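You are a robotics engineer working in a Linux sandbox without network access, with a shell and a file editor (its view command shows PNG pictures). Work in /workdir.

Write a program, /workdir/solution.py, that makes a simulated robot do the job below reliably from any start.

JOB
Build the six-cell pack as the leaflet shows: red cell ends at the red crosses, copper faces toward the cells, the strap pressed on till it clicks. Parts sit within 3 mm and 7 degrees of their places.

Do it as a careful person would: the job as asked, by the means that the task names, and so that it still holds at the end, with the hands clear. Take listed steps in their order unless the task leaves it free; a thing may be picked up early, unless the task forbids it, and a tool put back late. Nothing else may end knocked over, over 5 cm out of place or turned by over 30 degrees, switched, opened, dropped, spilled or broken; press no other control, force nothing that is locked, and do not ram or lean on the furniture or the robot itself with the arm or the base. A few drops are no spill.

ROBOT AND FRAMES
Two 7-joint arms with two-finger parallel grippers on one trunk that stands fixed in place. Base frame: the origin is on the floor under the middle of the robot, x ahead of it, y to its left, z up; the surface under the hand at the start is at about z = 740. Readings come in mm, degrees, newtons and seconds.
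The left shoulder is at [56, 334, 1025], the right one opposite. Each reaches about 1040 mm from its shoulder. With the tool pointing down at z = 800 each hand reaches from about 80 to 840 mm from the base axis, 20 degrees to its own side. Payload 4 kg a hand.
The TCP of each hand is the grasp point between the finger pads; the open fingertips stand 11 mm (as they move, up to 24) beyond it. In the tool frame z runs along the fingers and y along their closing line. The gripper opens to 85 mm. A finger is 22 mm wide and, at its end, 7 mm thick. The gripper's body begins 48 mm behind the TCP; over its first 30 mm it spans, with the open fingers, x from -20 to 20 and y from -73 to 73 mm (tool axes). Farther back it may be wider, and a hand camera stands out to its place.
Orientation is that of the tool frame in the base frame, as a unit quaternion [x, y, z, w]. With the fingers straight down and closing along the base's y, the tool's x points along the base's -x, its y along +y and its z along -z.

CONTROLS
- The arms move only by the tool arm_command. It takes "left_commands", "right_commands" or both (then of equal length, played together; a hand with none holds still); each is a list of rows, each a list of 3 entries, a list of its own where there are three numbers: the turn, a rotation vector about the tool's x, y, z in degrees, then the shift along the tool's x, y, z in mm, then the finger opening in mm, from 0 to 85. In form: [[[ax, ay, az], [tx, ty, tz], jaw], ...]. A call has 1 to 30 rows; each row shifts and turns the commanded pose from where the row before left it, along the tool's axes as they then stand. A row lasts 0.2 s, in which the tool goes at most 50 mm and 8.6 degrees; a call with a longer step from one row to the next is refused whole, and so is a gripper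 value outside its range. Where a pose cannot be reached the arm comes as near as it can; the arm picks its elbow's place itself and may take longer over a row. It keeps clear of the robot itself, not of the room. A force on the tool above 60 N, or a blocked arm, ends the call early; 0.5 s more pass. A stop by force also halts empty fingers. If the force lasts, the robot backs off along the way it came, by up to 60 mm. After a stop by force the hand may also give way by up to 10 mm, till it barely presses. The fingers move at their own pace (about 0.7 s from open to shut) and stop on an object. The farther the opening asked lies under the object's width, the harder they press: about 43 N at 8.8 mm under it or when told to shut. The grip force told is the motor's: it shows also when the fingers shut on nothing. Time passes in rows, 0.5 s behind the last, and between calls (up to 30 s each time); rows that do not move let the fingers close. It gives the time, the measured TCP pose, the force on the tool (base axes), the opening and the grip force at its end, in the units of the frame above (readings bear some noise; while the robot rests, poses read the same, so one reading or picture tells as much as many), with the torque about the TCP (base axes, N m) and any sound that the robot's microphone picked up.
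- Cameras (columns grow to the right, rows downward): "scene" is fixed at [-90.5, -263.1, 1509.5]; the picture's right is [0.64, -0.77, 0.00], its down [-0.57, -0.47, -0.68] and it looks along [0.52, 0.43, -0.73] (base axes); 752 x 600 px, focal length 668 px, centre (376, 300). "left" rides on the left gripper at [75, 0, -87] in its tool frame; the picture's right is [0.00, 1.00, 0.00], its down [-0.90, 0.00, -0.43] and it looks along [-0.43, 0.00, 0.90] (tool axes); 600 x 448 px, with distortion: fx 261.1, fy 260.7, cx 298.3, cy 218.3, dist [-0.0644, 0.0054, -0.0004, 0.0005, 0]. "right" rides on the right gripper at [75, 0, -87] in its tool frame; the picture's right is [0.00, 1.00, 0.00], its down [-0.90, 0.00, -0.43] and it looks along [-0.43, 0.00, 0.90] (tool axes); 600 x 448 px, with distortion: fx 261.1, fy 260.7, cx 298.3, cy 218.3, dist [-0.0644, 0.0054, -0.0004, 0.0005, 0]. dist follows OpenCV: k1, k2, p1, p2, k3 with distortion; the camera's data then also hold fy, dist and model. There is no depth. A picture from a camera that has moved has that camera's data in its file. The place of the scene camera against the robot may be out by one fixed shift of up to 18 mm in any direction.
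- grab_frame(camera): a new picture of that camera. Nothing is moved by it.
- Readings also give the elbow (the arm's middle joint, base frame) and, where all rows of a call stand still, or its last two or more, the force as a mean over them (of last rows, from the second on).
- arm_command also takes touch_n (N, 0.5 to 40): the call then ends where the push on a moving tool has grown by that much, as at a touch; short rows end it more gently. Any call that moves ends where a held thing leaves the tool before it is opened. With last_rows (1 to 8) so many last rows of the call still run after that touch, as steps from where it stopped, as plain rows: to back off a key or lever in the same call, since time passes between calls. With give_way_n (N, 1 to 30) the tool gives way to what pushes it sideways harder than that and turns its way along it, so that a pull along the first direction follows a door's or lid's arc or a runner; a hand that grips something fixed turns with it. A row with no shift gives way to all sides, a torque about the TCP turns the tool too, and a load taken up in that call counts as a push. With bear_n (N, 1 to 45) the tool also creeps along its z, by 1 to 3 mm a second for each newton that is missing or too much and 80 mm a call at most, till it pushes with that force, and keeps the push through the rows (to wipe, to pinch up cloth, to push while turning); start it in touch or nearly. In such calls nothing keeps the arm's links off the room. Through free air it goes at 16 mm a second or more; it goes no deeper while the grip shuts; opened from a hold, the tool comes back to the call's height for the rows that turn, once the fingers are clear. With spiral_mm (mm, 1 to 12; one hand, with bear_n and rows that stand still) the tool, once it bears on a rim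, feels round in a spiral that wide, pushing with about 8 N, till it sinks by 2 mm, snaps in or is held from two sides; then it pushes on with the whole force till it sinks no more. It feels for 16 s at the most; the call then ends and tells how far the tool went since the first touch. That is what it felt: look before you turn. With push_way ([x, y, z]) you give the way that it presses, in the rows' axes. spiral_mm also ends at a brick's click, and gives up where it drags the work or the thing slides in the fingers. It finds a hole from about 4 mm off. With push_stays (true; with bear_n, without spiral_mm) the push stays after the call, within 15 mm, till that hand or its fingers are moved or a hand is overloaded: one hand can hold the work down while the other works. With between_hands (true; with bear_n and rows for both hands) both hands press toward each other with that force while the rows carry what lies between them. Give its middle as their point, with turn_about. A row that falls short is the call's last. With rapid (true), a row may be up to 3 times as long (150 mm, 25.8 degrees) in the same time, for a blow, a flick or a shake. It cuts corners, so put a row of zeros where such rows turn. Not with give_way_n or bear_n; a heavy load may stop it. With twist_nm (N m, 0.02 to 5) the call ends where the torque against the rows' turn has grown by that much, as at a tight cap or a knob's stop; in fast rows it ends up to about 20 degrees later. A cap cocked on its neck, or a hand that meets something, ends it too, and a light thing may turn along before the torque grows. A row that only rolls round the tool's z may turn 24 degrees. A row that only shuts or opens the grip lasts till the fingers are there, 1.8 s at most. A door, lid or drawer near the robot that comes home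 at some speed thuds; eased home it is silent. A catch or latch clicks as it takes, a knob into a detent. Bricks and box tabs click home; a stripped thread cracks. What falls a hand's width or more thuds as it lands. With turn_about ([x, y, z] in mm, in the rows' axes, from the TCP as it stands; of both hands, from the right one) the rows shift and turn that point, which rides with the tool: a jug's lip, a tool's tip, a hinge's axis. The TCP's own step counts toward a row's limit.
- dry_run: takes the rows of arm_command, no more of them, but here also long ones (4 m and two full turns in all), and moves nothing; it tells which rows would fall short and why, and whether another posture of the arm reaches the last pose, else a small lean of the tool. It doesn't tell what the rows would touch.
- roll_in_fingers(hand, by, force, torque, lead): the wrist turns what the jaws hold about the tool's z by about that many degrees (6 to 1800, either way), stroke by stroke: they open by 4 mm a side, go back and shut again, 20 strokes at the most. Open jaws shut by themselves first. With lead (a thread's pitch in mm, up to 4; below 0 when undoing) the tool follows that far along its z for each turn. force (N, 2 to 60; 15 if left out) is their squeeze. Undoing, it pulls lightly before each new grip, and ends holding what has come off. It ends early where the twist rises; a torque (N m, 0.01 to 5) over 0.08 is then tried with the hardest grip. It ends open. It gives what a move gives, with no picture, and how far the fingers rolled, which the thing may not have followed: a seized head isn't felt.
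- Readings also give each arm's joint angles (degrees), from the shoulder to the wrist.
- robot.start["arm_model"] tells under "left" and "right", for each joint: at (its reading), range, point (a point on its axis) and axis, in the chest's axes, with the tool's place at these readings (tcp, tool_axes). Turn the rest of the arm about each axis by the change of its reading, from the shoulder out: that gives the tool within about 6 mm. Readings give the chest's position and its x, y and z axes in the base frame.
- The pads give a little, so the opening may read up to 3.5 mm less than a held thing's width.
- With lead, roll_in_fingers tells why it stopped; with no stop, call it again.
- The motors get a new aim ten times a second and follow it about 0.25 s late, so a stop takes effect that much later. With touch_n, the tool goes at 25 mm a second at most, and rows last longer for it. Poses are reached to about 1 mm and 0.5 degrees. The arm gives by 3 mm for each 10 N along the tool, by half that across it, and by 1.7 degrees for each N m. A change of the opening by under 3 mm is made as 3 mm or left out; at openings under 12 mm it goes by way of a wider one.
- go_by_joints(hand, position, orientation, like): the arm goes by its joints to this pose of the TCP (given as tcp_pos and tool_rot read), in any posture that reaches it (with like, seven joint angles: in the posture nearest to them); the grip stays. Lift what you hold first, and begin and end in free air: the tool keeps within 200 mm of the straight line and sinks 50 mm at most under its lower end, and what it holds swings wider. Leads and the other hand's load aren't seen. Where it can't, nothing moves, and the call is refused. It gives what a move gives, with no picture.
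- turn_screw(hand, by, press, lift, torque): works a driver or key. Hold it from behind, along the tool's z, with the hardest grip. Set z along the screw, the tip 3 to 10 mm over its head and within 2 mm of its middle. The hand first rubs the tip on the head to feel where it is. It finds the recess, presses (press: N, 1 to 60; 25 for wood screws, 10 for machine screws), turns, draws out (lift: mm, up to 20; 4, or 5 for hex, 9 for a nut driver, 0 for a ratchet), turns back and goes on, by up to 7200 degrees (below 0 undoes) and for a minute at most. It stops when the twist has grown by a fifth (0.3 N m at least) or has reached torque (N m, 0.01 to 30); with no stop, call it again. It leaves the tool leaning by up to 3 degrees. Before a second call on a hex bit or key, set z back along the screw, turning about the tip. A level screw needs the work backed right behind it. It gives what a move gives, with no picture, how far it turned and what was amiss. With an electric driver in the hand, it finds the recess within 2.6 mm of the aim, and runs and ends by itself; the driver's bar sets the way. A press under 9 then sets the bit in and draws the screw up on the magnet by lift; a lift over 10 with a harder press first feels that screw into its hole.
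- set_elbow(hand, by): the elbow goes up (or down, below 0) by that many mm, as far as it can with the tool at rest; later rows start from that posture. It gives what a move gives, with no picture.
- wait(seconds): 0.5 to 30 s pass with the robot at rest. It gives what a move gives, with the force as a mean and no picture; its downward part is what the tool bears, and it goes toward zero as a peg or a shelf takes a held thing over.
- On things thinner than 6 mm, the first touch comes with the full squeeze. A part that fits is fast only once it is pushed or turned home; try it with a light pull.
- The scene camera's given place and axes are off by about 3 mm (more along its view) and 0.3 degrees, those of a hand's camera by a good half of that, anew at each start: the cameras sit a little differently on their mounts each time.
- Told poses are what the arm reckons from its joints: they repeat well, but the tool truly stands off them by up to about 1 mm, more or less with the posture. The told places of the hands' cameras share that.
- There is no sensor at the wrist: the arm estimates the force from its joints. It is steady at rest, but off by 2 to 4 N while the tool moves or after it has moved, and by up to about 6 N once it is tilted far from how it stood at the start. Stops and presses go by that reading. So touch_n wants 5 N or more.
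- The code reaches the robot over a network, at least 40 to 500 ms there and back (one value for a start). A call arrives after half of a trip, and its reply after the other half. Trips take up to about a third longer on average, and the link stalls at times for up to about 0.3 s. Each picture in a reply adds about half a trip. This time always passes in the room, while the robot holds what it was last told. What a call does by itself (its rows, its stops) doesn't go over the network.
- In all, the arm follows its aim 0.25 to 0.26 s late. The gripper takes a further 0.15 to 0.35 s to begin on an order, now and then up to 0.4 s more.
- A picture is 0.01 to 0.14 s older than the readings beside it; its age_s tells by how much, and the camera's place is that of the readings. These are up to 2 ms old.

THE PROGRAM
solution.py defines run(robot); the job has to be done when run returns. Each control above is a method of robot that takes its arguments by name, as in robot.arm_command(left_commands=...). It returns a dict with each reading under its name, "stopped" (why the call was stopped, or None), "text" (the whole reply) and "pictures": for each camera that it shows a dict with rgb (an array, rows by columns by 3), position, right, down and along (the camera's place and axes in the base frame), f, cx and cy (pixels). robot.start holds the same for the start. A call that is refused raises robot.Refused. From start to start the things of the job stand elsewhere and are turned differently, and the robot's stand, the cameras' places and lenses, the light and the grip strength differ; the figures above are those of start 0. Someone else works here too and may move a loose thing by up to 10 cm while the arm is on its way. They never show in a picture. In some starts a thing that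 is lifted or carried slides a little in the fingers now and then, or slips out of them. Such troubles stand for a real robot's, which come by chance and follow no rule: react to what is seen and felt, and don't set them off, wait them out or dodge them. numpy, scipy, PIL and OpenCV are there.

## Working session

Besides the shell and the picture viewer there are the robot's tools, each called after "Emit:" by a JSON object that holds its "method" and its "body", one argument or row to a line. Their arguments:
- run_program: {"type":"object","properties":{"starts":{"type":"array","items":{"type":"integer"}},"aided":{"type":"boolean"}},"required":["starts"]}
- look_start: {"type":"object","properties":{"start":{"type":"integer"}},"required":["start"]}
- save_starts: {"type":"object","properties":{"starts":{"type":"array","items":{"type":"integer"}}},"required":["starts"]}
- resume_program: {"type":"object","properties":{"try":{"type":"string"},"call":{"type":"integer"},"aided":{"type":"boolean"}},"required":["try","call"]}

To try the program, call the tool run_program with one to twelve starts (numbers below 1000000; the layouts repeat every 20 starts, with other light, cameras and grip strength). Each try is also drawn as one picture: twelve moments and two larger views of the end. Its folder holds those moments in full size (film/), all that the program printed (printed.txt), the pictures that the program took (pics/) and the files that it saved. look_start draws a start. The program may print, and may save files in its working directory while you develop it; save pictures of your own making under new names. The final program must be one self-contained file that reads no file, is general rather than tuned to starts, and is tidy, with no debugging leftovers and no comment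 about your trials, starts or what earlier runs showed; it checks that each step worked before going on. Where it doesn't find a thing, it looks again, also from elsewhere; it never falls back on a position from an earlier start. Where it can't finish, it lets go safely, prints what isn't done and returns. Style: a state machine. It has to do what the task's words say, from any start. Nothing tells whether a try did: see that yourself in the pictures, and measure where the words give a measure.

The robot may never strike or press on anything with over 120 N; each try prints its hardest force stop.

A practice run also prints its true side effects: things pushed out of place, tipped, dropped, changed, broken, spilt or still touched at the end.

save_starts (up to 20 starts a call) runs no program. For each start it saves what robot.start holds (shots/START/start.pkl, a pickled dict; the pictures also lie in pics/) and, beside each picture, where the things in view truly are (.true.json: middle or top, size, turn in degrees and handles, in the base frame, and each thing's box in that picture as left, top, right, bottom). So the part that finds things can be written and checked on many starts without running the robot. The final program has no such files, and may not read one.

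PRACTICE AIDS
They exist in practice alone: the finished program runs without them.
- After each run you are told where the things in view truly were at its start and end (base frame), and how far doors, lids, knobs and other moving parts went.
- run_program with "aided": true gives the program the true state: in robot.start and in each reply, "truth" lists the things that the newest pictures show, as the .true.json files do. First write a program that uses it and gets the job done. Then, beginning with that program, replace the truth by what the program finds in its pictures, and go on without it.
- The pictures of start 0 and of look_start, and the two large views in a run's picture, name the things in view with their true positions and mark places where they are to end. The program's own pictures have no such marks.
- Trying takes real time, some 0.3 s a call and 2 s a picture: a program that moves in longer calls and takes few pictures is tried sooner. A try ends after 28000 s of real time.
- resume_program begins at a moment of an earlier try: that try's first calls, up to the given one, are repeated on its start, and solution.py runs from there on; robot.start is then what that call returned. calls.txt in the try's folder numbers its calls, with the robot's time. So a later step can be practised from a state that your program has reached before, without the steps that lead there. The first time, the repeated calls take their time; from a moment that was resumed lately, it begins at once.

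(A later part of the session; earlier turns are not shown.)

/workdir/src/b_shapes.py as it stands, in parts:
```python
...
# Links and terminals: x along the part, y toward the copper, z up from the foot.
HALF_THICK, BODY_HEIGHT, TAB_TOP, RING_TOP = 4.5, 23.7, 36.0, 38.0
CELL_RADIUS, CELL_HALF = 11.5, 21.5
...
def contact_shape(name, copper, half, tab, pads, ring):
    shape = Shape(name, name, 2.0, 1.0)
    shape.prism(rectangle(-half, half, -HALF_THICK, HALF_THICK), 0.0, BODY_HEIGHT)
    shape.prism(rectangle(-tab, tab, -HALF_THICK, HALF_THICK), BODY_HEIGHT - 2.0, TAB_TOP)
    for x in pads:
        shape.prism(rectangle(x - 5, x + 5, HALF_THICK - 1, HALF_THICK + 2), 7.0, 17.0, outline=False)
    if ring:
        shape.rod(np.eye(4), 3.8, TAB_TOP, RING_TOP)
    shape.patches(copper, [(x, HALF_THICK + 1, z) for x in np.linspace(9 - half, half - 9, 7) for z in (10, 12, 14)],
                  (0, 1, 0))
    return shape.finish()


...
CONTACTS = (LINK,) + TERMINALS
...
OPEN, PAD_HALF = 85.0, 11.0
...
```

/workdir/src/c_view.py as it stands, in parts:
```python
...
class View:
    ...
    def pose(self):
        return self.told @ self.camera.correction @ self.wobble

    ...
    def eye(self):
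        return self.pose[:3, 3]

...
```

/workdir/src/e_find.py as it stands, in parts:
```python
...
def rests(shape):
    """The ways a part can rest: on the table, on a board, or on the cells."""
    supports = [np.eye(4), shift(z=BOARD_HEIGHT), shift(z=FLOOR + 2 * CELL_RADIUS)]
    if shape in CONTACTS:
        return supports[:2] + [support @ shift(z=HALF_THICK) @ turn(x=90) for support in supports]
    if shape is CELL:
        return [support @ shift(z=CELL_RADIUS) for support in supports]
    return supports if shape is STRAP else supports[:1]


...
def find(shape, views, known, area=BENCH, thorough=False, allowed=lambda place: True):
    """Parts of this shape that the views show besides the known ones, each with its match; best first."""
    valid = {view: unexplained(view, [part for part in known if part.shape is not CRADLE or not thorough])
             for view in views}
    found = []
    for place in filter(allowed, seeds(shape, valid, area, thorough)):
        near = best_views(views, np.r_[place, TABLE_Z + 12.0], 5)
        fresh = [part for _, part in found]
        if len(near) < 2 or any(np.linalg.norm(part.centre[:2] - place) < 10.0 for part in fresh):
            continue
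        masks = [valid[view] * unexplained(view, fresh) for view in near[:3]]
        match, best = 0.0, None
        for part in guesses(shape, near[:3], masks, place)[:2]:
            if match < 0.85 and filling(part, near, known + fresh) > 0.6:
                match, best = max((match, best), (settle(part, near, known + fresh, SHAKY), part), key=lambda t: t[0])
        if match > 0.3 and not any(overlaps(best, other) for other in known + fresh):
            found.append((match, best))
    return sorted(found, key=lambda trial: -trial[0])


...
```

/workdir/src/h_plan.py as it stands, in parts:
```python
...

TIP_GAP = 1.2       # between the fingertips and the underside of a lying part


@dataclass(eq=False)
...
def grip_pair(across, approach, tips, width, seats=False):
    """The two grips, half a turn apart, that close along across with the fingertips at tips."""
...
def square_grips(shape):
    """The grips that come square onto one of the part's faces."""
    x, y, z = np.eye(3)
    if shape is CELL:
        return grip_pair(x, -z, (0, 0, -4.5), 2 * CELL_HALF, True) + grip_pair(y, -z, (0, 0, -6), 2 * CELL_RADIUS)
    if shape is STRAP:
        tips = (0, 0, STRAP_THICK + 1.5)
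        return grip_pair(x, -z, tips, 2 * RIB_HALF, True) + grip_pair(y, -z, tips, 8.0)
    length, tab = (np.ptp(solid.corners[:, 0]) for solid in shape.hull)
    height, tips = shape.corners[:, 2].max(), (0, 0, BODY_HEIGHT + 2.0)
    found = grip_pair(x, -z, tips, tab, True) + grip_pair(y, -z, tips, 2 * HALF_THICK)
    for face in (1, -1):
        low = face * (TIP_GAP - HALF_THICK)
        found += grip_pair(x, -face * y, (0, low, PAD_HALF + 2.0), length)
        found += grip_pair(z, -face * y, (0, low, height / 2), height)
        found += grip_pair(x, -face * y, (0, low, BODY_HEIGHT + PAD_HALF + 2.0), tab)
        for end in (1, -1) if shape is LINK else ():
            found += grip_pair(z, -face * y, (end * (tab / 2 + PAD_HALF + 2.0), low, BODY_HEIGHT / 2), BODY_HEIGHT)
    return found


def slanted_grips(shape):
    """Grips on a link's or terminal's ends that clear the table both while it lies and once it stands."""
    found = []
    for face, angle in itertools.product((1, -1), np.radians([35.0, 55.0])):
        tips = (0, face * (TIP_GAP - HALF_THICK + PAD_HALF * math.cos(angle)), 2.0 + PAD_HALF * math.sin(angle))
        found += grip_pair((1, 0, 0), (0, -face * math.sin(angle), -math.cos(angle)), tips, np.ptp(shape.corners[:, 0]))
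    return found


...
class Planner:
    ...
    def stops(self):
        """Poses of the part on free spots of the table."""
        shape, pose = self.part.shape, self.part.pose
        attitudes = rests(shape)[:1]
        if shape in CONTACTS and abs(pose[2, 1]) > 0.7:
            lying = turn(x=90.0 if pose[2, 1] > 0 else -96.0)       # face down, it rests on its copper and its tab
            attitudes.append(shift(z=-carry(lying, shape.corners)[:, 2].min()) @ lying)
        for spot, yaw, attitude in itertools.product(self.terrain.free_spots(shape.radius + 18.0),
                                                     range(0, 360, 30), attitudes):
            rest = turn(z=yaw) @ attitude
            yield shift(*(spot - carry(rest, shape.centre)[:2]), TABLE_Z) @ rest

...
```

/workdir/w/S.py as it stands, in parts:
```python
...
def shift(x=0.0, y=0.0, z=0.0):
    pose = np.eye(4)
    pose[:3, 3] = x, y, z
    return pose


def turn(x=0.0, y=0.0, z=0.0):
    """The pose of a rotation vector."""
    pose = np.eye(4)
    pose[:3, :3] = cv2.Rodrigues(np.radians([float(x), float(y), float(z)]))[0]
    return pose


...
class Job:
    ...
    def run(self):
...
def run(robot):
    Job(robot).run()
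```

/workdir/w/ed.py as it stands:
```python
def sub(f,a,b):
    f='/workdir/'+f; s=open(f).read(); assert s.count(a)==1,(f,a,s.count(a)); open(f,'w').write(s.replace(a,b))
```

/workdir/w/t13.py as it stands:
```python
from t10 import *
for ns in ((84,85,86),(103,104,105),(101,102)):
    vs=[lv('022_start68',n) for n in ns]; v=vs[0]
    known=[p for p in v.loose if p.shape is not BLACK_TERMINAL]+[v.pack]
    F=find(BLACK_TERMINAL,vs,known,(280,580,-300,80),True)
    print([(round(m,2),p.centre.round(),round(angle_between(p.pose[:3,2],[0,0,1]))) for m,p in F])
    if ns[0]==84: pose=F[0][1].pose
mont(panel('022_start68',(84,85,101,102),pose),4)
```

View /workdir/m.png

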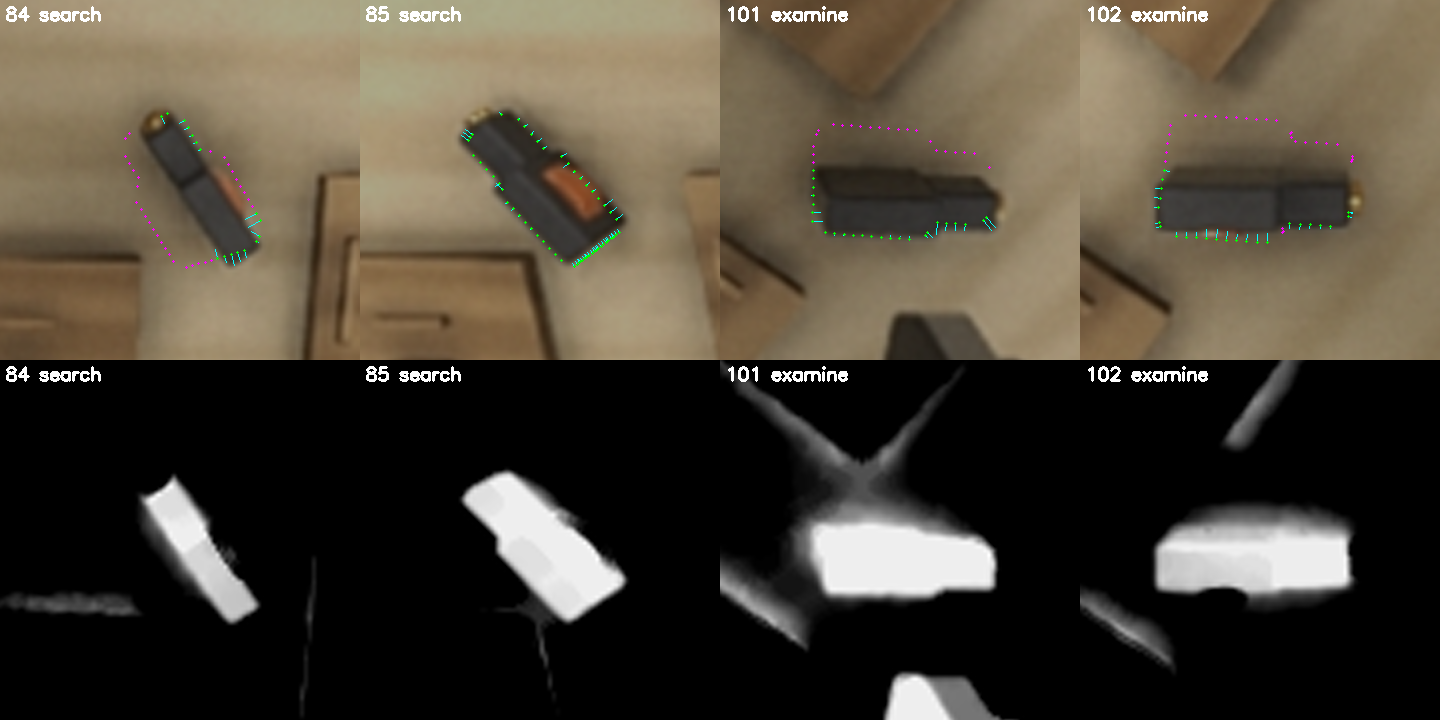

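```bash
cd /workdir/w; python - <<'E'
from ed import sub
P='src/h_plan.py'
sub('src/e_find.py','''        return supports[:2] + [support @ shift(z=HALF_THICK) @ turn(x=90) for support in supports]
''','''        on_edge = shift(z=shape.corners[:, 0].max()) @ turn(y=90)
        return (supports[:2] + [support @ shift(z=HALF_THICK) @ turn(x=90) for support in supports]
                + [support @ on_edge for support in supports[:2]])
''')
sub('src/e_find.py','place)[:2]:\n            if match < 0.85','place)[:3]:\n            if match < 0.85')
sub(P,'''    return found


def slanted_grips(shape):
    """Grips on a link's or terminal's ends that clear the table both while it lies and once it stands."""
    found = []
    for face, angle in itertools.product((1, -1), np.radians([35.0, 55.0])):
        tips = (0, face * (TIP_GAP - HALF_THICK + PAD_HALF * math.cos(angle)), 2.0 + PAD_HALF * math.sin(angle))
        found += grip_pair((1, 0, 0), (0, -face * math.sin(angle), -math.cos(angle)), tips, np.ptp(shape.corners[:, 0]))
    return found
''','''    for edge in (1, -1):
        found += grip_pair(y, -edge * x, (-edge * 4.0, 0, COPPER_TOP + PAD_HALF + 1.0), 2 * HALF_THICK)
    return found


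def slanted_grips(shape):
    """Grips on a link or terminal that clear the table both while it lies, flat or on edge, and once it stands."""
    x, y, _ = np.eye(3)
    found = []
    for side, angle in itertools.product((1, -1), np.radians([35.0, 55.0])):
        sine, cosine = math.sin(angle), math.cos(angle)
        tips = (0, side * (TIP_GAP - HALF_THICK + PAD_HALF * cosine), 2.0 + PAD_HALF * sine)
        found += grip_pair(x, (0, -side * sine, -cosine), tips, np.ptp(shape.corners[:, 0]))
        tips = (0, 0, COPPER_TOP + 1.5 + PAD_HALF * sine)
        found += grip_pair(y, (-side * sine, 0, -cosine), tips, 2 * HALF_THICK)
    return found
''')
sub(P,'''        if shape in CONTACTS and abs(pose[2, 1]) > 0.7:
            lying = turn(x=90.0 if pose[2, 1] > 0 else -96.0)       # face down, it rests on its copper and its tab
''','''        if shape in CONTACTS and pose[2, 2] < 0.7:
            lying = max(LYING, key=lambda attitude: attitude[2, :3] @ pose[2, :3])
''')
sub(P,'''TIP_GAP = 1.2       # between the fingertips and the underside of a lying part
''','''TIP_GAP = 1.2       # between the fingertips and the underside of a lying part
LYING = (turn(x=90), turn(x=-96), turn(y=90), turn(y=-90))      # copper up, on its copper and tab, on either edge
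''')
sub('src/b_shapes.py','''HALF_THICK, BODY_HEIGHT, TAB_TOP, RING_TOP = 4.5, 23.7, 36.0, 38.0''','''HALF_THICK, COPPER_TOP, BODY_HEIGHT, TAB_TOP, RING_TOP = 4.5, 17.0, 23.7, 36.0, 38.0''')
sub('src/b_shapes.py','7.0, 17.0, outline=False','7.0, COPPER_TOP, outline=False')
E
cd ..; bash build.sh; cd w; python t13.py; cat > t14.py <<'E'
import re,glob,subprocess,numpy as np,collections
runs=[r.split('/')[-1] for r in sorted(glob.glob('/workdir/runs/0[12][247]_*')) if not r.split('/')[-1].startswith('014')]
out=subprocess.run(['python','ins.py']+runs,capture_output=True,text=True).stdout
G=collections.defaultdict(list)
for l in out.split('\n'):
    m=re.match(r'\d+ (\w+) +t\d+ (\w) g(\d+) \S+ s(\d+).*held \S+ \[(.*?)\] C\S+ ((?:gap\S+ )+)(?:heard: snap )?C[\d.]+\[(.*?)\]',l)
    if not m or l.count('held')>1: continue
    s=int(m[4]); kind='cell' if s<6 else 'far' if s<9 else 'near' if s<11 else 'term' if s<13 else 'strap'
    gaps=[float(g[3:]) for g in m[6].split()]
    G[kind,m[3] if kind in('far','near','term') else '',len(gaps)>1].append([*map(float,m[7].split()),gaps[0],gaps[-1],*map(float,m[5].split())])
np.set_printoptions(precision=2,suppress=True,linewidth=150)
for k in sorted(G): a=np.array(G[k]); print(k,len(a),a.mean(0),'sd',a.std(0)[:2])
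E
python t14.py; cat bias.py | head -40
```

```text
[(np.float64(0.94), array([ 423., -114.,  752.]), 90)]
[(np.float64(0.86), array([ 423., -113.,  753.]), 89)]
[(np.float64(0.91), array([ 423., -113.,  752.]), 91)]
('cell', '', False) 89 [ 0.    0.03 -0.13 -0.49 -0.49  0.   -0.02  0.07] sd [0.19 0.35]
('far', '0', False) 21 [ 0.07  0.04 -0.09  0.01  0.01 -0.04  0.1   0.5 ] sd [0.23 0.12]
('far', '0', True) 19 [ 0.94 -0.48 -0.06  8.45  0.29 -0.11  0.08  0.41] sd [0.41 0.21]
('far', '1', False) 4 [-1.08  0.1   0.4   0.53  0.53 -0.03 -0.03  1.15] sd [0.33 0.12]
('near', '0', True) 3 [ 0.8  -0.7  -0.03  9.77  0.93 -0.1   0.    0.  ] sd [0.51 0.36]
('near', '1', False) 18 [ 0.45 -0.02 -0.03  0.37  0.37 -0.08  0.03  0.12] sd [0.29 0.21]
('near', '1', True) 5 [ 1.48 -0.42 -0.12  7.78  0.36 -0.06 -0.04  0.74] sd [0.42 0.4 ]
('strap', '', False) 11 [ 1.76  0.43 -0.07  3.47  3.47  0.33  0.01  0.28] sd [0.25 1.17]
('term', '1', False) 11 [ 0.41 -0.06  0.1   0.29  0.29 -0.   -0.02  0.34] sd [0.15 0.21]
('term', '1', True) 8 [ 0.95 -0.13  0.19  3.1   0.65 -0.03 -0.03  0.34] sd [0.13 0.2 ]
"""errors of the aim estimates against the truth"""
import sys,re,numpy as np
np.set_printoptions(suppress=True,precision=1,linewidth=170,formatter={'float':lambda v:'%5.1f'%v})
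def vec(s): return np.array(s.split(),float)
rows=[]
for run in [a for a in sys.argv[1:] if a[0]!='-']:
    L=[re.sub(r' +',' ',l).replace('[ ','[') for l in open('/workdir/runs/%s/log.txt'%run)]
    for i,l in enumerate(L):
        if 'STATE aim' in l:
            blk=''.join(L[i+1:i+7])
            v=re.search(r'view (\d+) (\w+) \[(.*?)\] yaw (\S+)',blk); t=re.search(r'truth cradle (\S+) (\S+) (\S+) y\S+ t\d+; .*? (\d+) (-?\d+) (\d+) y',blk)
            h=re.search(r'held (\w+).*? at \[(.*?)\] dtool \[(.*?)\]',blk); c=re.search(r'fit cradle 1 (\S+) \d+ at \[(.*?)\]',blk)
            if not(v and t and h and c): continue
            tc=np.array(t.groups()[:3],float); tp=np.array(t.groups()[3:],float)
            ec=vec(c[2])-tc; ep=vec(h[2])-tp; yaw=np.radians(float(v[4]))
            tx=np.array([-np.cos(yaw),-np.sin(yaw),0]); ty=np.array([-np.sin(yaw),np.cos(yaw),0])
            rel=ep-ec
            rows.append((h[1],rel@tx,rel@ty,rel[2],vec(h[3])[0]))
            if '-v' in sys.argv: print(run,'%3s'%v[1],v[2][0],'%-5s'%h[1][:5],'yaw %4s'%v[4],'cradle',ec,'part',ep,'rel tool',np.array([rel@tx,rel@ty,rel[2]]),'dtx',vec(h[3])[0])
for k in ('cell','link','black','red','strap'):
    a=np.array([r[1:] for r in rows if r[0]==k])
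    if len(a): print(k,len(a),'mean',a.mean(0),'sd',a.std(0))
```

```bash
cd /workdir && ls && wc -l src/*.py && python w/lint.py; cat build.sh
```

```text
build.sh
m.png
pics
runs
shots
solution.py
src
start0
w
   87 src/a_geom.py
  272 src/b_shapes.py
  158 src/c_view.py
  158 src/d_fit.py
  161 src/e_find.py
  146 src/f_room.py
  214 src/g_arm.py
  202 src/h_plan.py
  579 src/i_job.py
 1977 total
undefined {}
attr? {}
unused []
long [356, 420, 729, 1472, 1580, 1632, 1657, 1866] lines 1977
cd /workdir; cat src/[a-z]_*.py > w/S.py; cp w/S.py solution.py; for f in "$@"; do cat $f >> solution.py; done
```

```bash
cd /workdir && cat src/h_plan.py
```

```text
# ---------------------------------------------------------------- grips and plans

TIP_GAP = 1.2       # between the fingertips and the underside of a lying part
LYING = (turn(x=90), turn(x=-96), turn(y=90), turn(y=-90))      # copper up, on its copper and tab, on either edge


@dataclass(eq=False)
class Grip:
    tool: np.ndarray        # the tool's pose in the part's frame
    width: float
    seats: bool             # whether the part can go into its seat when held like this
    cost: float = 0.0


def grip_pair(across, approach, tips, width, seats=False):
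    """The two grips, half a turn apart, that close along across with the fingertips at tips."""
    pair = []
    for sign in (1, -1):
        tool = shift(*(np.array(tips, float) - fingertip(width) * np.array(approach)))
        tool[:3, :3] = np.array([np.cross(sign * np.array(across), approach), sign * np.array(across), approach]).T
        pair.append(Grip(tool, width, seats))
    return pair


def square_grips(shape):
    """The grips that come square onto one of the part's faces."""
    x, y, z = np.eye(3)
    if shape is CELL:
        return grip_pair(x, -z, (0, 0, -4.5), 2 * CELL_HALF, True) + grip_pair(y, -z, (0, 0, -6), 2 * CELL_RADIUS)
    if shape is STRAP:
        tips = (0, 0, STRAP_THICK + 1.5)
        return grip_pair(x, -z, tips, 2 * RIB_HALF, True) + grip_pair(y, -z, tips, 8.0)
    length, tab = (np.ptp(solid.corners[:, 0]) for solid in shape.hull)
    height, tips = shape.corners[:, 2].max(), (0, 0, BODY_HEIGHT + 2.0)
    found = grip_pair(x, -z, tips, tab, True) + grip_pair(y, -z, tips, 2 * HALF_THICK)
    for face in (1, -1):
        low = face * (TIP_GAP - HALF_THICK)
        found += grip_pair(x, -face * y, (0, low, PAD_HALF + 2.0), length)
        found += grip_pair(z, -face * y, (0, low, height / 2), height)
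        found += grip_pair(x, -face * y, (0, low, BODY_HEIGHT + PAD_HALF + 2.0), tab)
        for end in (1, -1) if shape is LINK else ():
            found += grip_pair(z, -face * y, (end * (tab / 2 + PAD_HALF + 2.0), low, BODY_HEIGHT / 2), BODY_HEIGHT)
    for edge in (1, -1):
        found += grip_pair(y, -edge * x, (-edge * 4.0, 0, COPPER_TOP + PAD_HALF + 1.0), 2 * HALF_THICK)
    return found


def slanted_grips(shape):
    """Grips on a link or terminal that clear the table both while it lies, flat or on edge, and once it stands."""
    x, y, _ = np.eye(3)
    found = []
    for side, angle in itertools.product((1, -1), np.radians([35.0, 55.0])):
        sine, cosine = math.sin(angle), math.cos(angle)
        tips = (0, side * (TIP_GAP - HALF_THICK + PAD_HALF * cosine), 2.0 + PAD_HALF * sine)
        found += grip_pair(x, (0, -side * sine, -cosine), tips, np.ptp(shape.corners[:, 0]))
        tips = (0, 0, COPPER_TOP + 1.5 + PAD_HALF * sine)
        found += grip_pair(y, (-side * sine, 0, -cosine), tips, 2 * HALF_THICK)
    return found


def leaning(grip, angle):
    """The grip, tipped about its closing line with the fingertips' corners no deeper than before."""
    tips = shift(z=fingertip(grip.width))
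    lift = shift(x=math.copysign(3.0, angle), z=-PAD_HALF * abs(math.sin(math.radians(angle))))
    return Grip(grip.tool @ tips @ lift @ turn(y=angle) @ inverse(tips), grip.width, False, cost=35.0)


@lru_cache(maxsize=None)
def grips(shape):
    square = square_grips(shape)
    return (square + (slanted_grips(shape) if shape in CONTACTS else [])
            + [leaning(grip, angle) for grip in square for angle in (-22.0, 22.0)])


@dataclass
class Hold:
    cost: float
    tool: np.ndarray
    opening: float


@dataclass
class Move:
    """Take a part and bring it to its seat or, where there is none, to a pose on the table."""
    cost: float
    arm: Arm
    grip: Grip
    target: np.ndarray
    seat: Part = None
    part: Part = None
    hold: Hold = None
    sweeps: int = 0
    given_up: bool = False


def in_cradle(part, pack):
    return np.all(np.abs(carry(inverse(pack.pose), part.centre)[:2]) < (40.0, 100.0))


class Planner:
    """Chooses the arm and the grip for one part, and a stop on the table where one grip won't do."""

    ROOM_COSTS = ((-6.0, 400.0), (-0.01, 150.0), (0.0, 70.0), (3.0, 30.0), (6.0, 10.0), (12.0, 3.0), (21.0, 0.0))
    SINK_COSTS = ((0.0, 0.0), (4.0, 32.0), (6.0, 140.0))
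    OPENINGS = ((WIDE, 0.0), (7.0, 15.0))       # how much wider than the part, and the cost of it
    REGRIP, CHANGE_OF_ARM = 45.0, 8.0

    def __init__(self, job, part):
        self.part, self.arms, self.active, self.failed = part, job.arms, job.active, job.failed_holds
        others = [other for other in job.loose if other is not part]
        self.terrain, self.around_pack = Terrain(job.bench, others + job.built), Terrain(job.bench, others)
        self.picks = self.holds(part.pose, in_cradle(part, job.pack))

    def holds(self, pose, inside=False):
        """The holds on the part at this pose, by arm and grip."""
        found = {}
        for grip in grips(self.part.shape):
            tool = pose @ grip.tool
            if tool[2, 2] > -0.42:
                continue
            sunk = 0.8 - self.terrain.above_ground(carry(tool, pad_points(grip.width)))
            tool = shift(z=max(sunk, 0.0)) @ tool
            strains = {arm: arm.strain(tool) + arm.strain(shift(z=55.0) @ tool) for arm in self.arms}
            if sunk > self.SINK_COSTS[-1][0] or min(strains.values()) == math.inf:
                continue
            cost, opening = self.opening(tool, grip.width, self.around_pack if inside and grip.seats else self.terrain)
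            cost += grip.cost + np.interp(sunk, *zip(*self.SINK_COSTS)) + 20.0 * (1.0 + tool[2, 2])
            found.update({(arm, grip): Hold(cost + strain, tool, opening)
                          for arm, strain in strains.items() if cost + strain < math.inf})
        return found

    def opening(self, tool, width, terrain):
        """The cost of the hand's tight room at this pose, and the opening with which it is least."""
        best, shut = (math.inf, None), terrain.room(carry(tool, pad_points(width)))
        for wider, cost in self.OPENINGS:
            if cost < best[0]:
                hand = carry(tool, hand_points(width + wider))
                if terrain.above_ground(hand[len(pad_points(width + wider)):]) >= 6.0:
                    cost += np.interp(min(terrain.room(hand), shut), *zip(*self.ROOM_COSTS), left=math.inf)
                    best = (cost, width + wider) if cost < best[0] else best
        return best

    def stops(self):
        """Poses of the part on free spots of the table."""
        shape, pose = self.part.shape, self.part.pose
        attitudes = rests(shape)[:1]
        if shape in CONTACTS and pose[2, 2] < 0.7:
            lying = max(LYING, key=lambda attitude: attitude[2, :3] @ pose[2, :3])
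            attitudes.append(shift(z=-carry(lying, shape.corners)[:, 2].min()) @ lying)
        for spot, yaw, attitude in itertools.product(self.terrain.free_spots(shape.radius + 18.0),
                                                     range(0, 360, 30), attitudes):
            rest = turn(z=yaw) @ attitude
            yield shift(*(spot - carry(rest, shape.centre)[:2]), TABLE_Z) @ rest

    def failures(self, arm, grip):
        return sum((who, how) == (arm, grip) and np.linalg.norm(place - self.part.centre) < 8.0
                   for who, how, place in self.failed)

    def best(self, endings):
        moves = [replace(ending, part=self.part, hold=self.picks[key],
                         cost=ending.cost + self.picks[key].cost + self.CHANGE_OF_ARM * (ending.arm is not self.active)
                         + 60.0 * self.failures(*key))
                 for key, ending in endings.items() if key in self.picks]
        return min(moves, key=lambda move: move.cost, default=None)

    def seatings(self, seat, pack):
        endings = {}
        for half_turn in (0, 180) if seat.shape is STRAP else (0,):
            target = pack.pose @ seat.pose @ turn(z=half_turn)
            for (arm, grip), hold in self.holds(target, inside=True).items():
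                cost = hold.cost + 10.0 * (hold.tool[0, 0] > 0.5)       # the cradle shows best from the near side
                if grip.seats and ((arm, grip) not in endings or cost < endings[arm, grip].cost):
                    endings[arm, grip] = Move(cost, arm, grip, target, seat)
        return endings

    def direct(self, seat, pack):
        return self.best(self.seatings(seat, pack))

    def by_stops(self, seat, pack):
        """The first move of the cheapest way to the seat, with up to two stops on the table."""
        endings, stops = self.seatings(seat, pack), [(rest, self.holds(rest)) for rest in self.stops()]
        for rest, holds in stops * 2:
            onward = min((hold.cost + endings[key].cost for key, hold in holds.items() if key in endings),
                         default=math.inf)
            self.offer(endings, rest, holds, onward + self.REGRIP)
        return self.best(endings)

    def aside(self):
        """A move that just takes the part out of the way."""
        endings = {}
        for rest in self.stops():
            if np.linalg.norm(carry(rest, self.part.shape.centre) - self.part.centre) > 60.0:
                self.offer(endings, rest, self.holds(rest), 0.0)
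        return self.best(endings)

    @staticmethod
    def offer(endings, rest, holds, onward):
        for key, hold in holds.items():
            if hold.cost + onward < (endings[key].cost if key in endings else math.inf):
                endings[key] = Move(hold.cost + onward, *key, rest)
```

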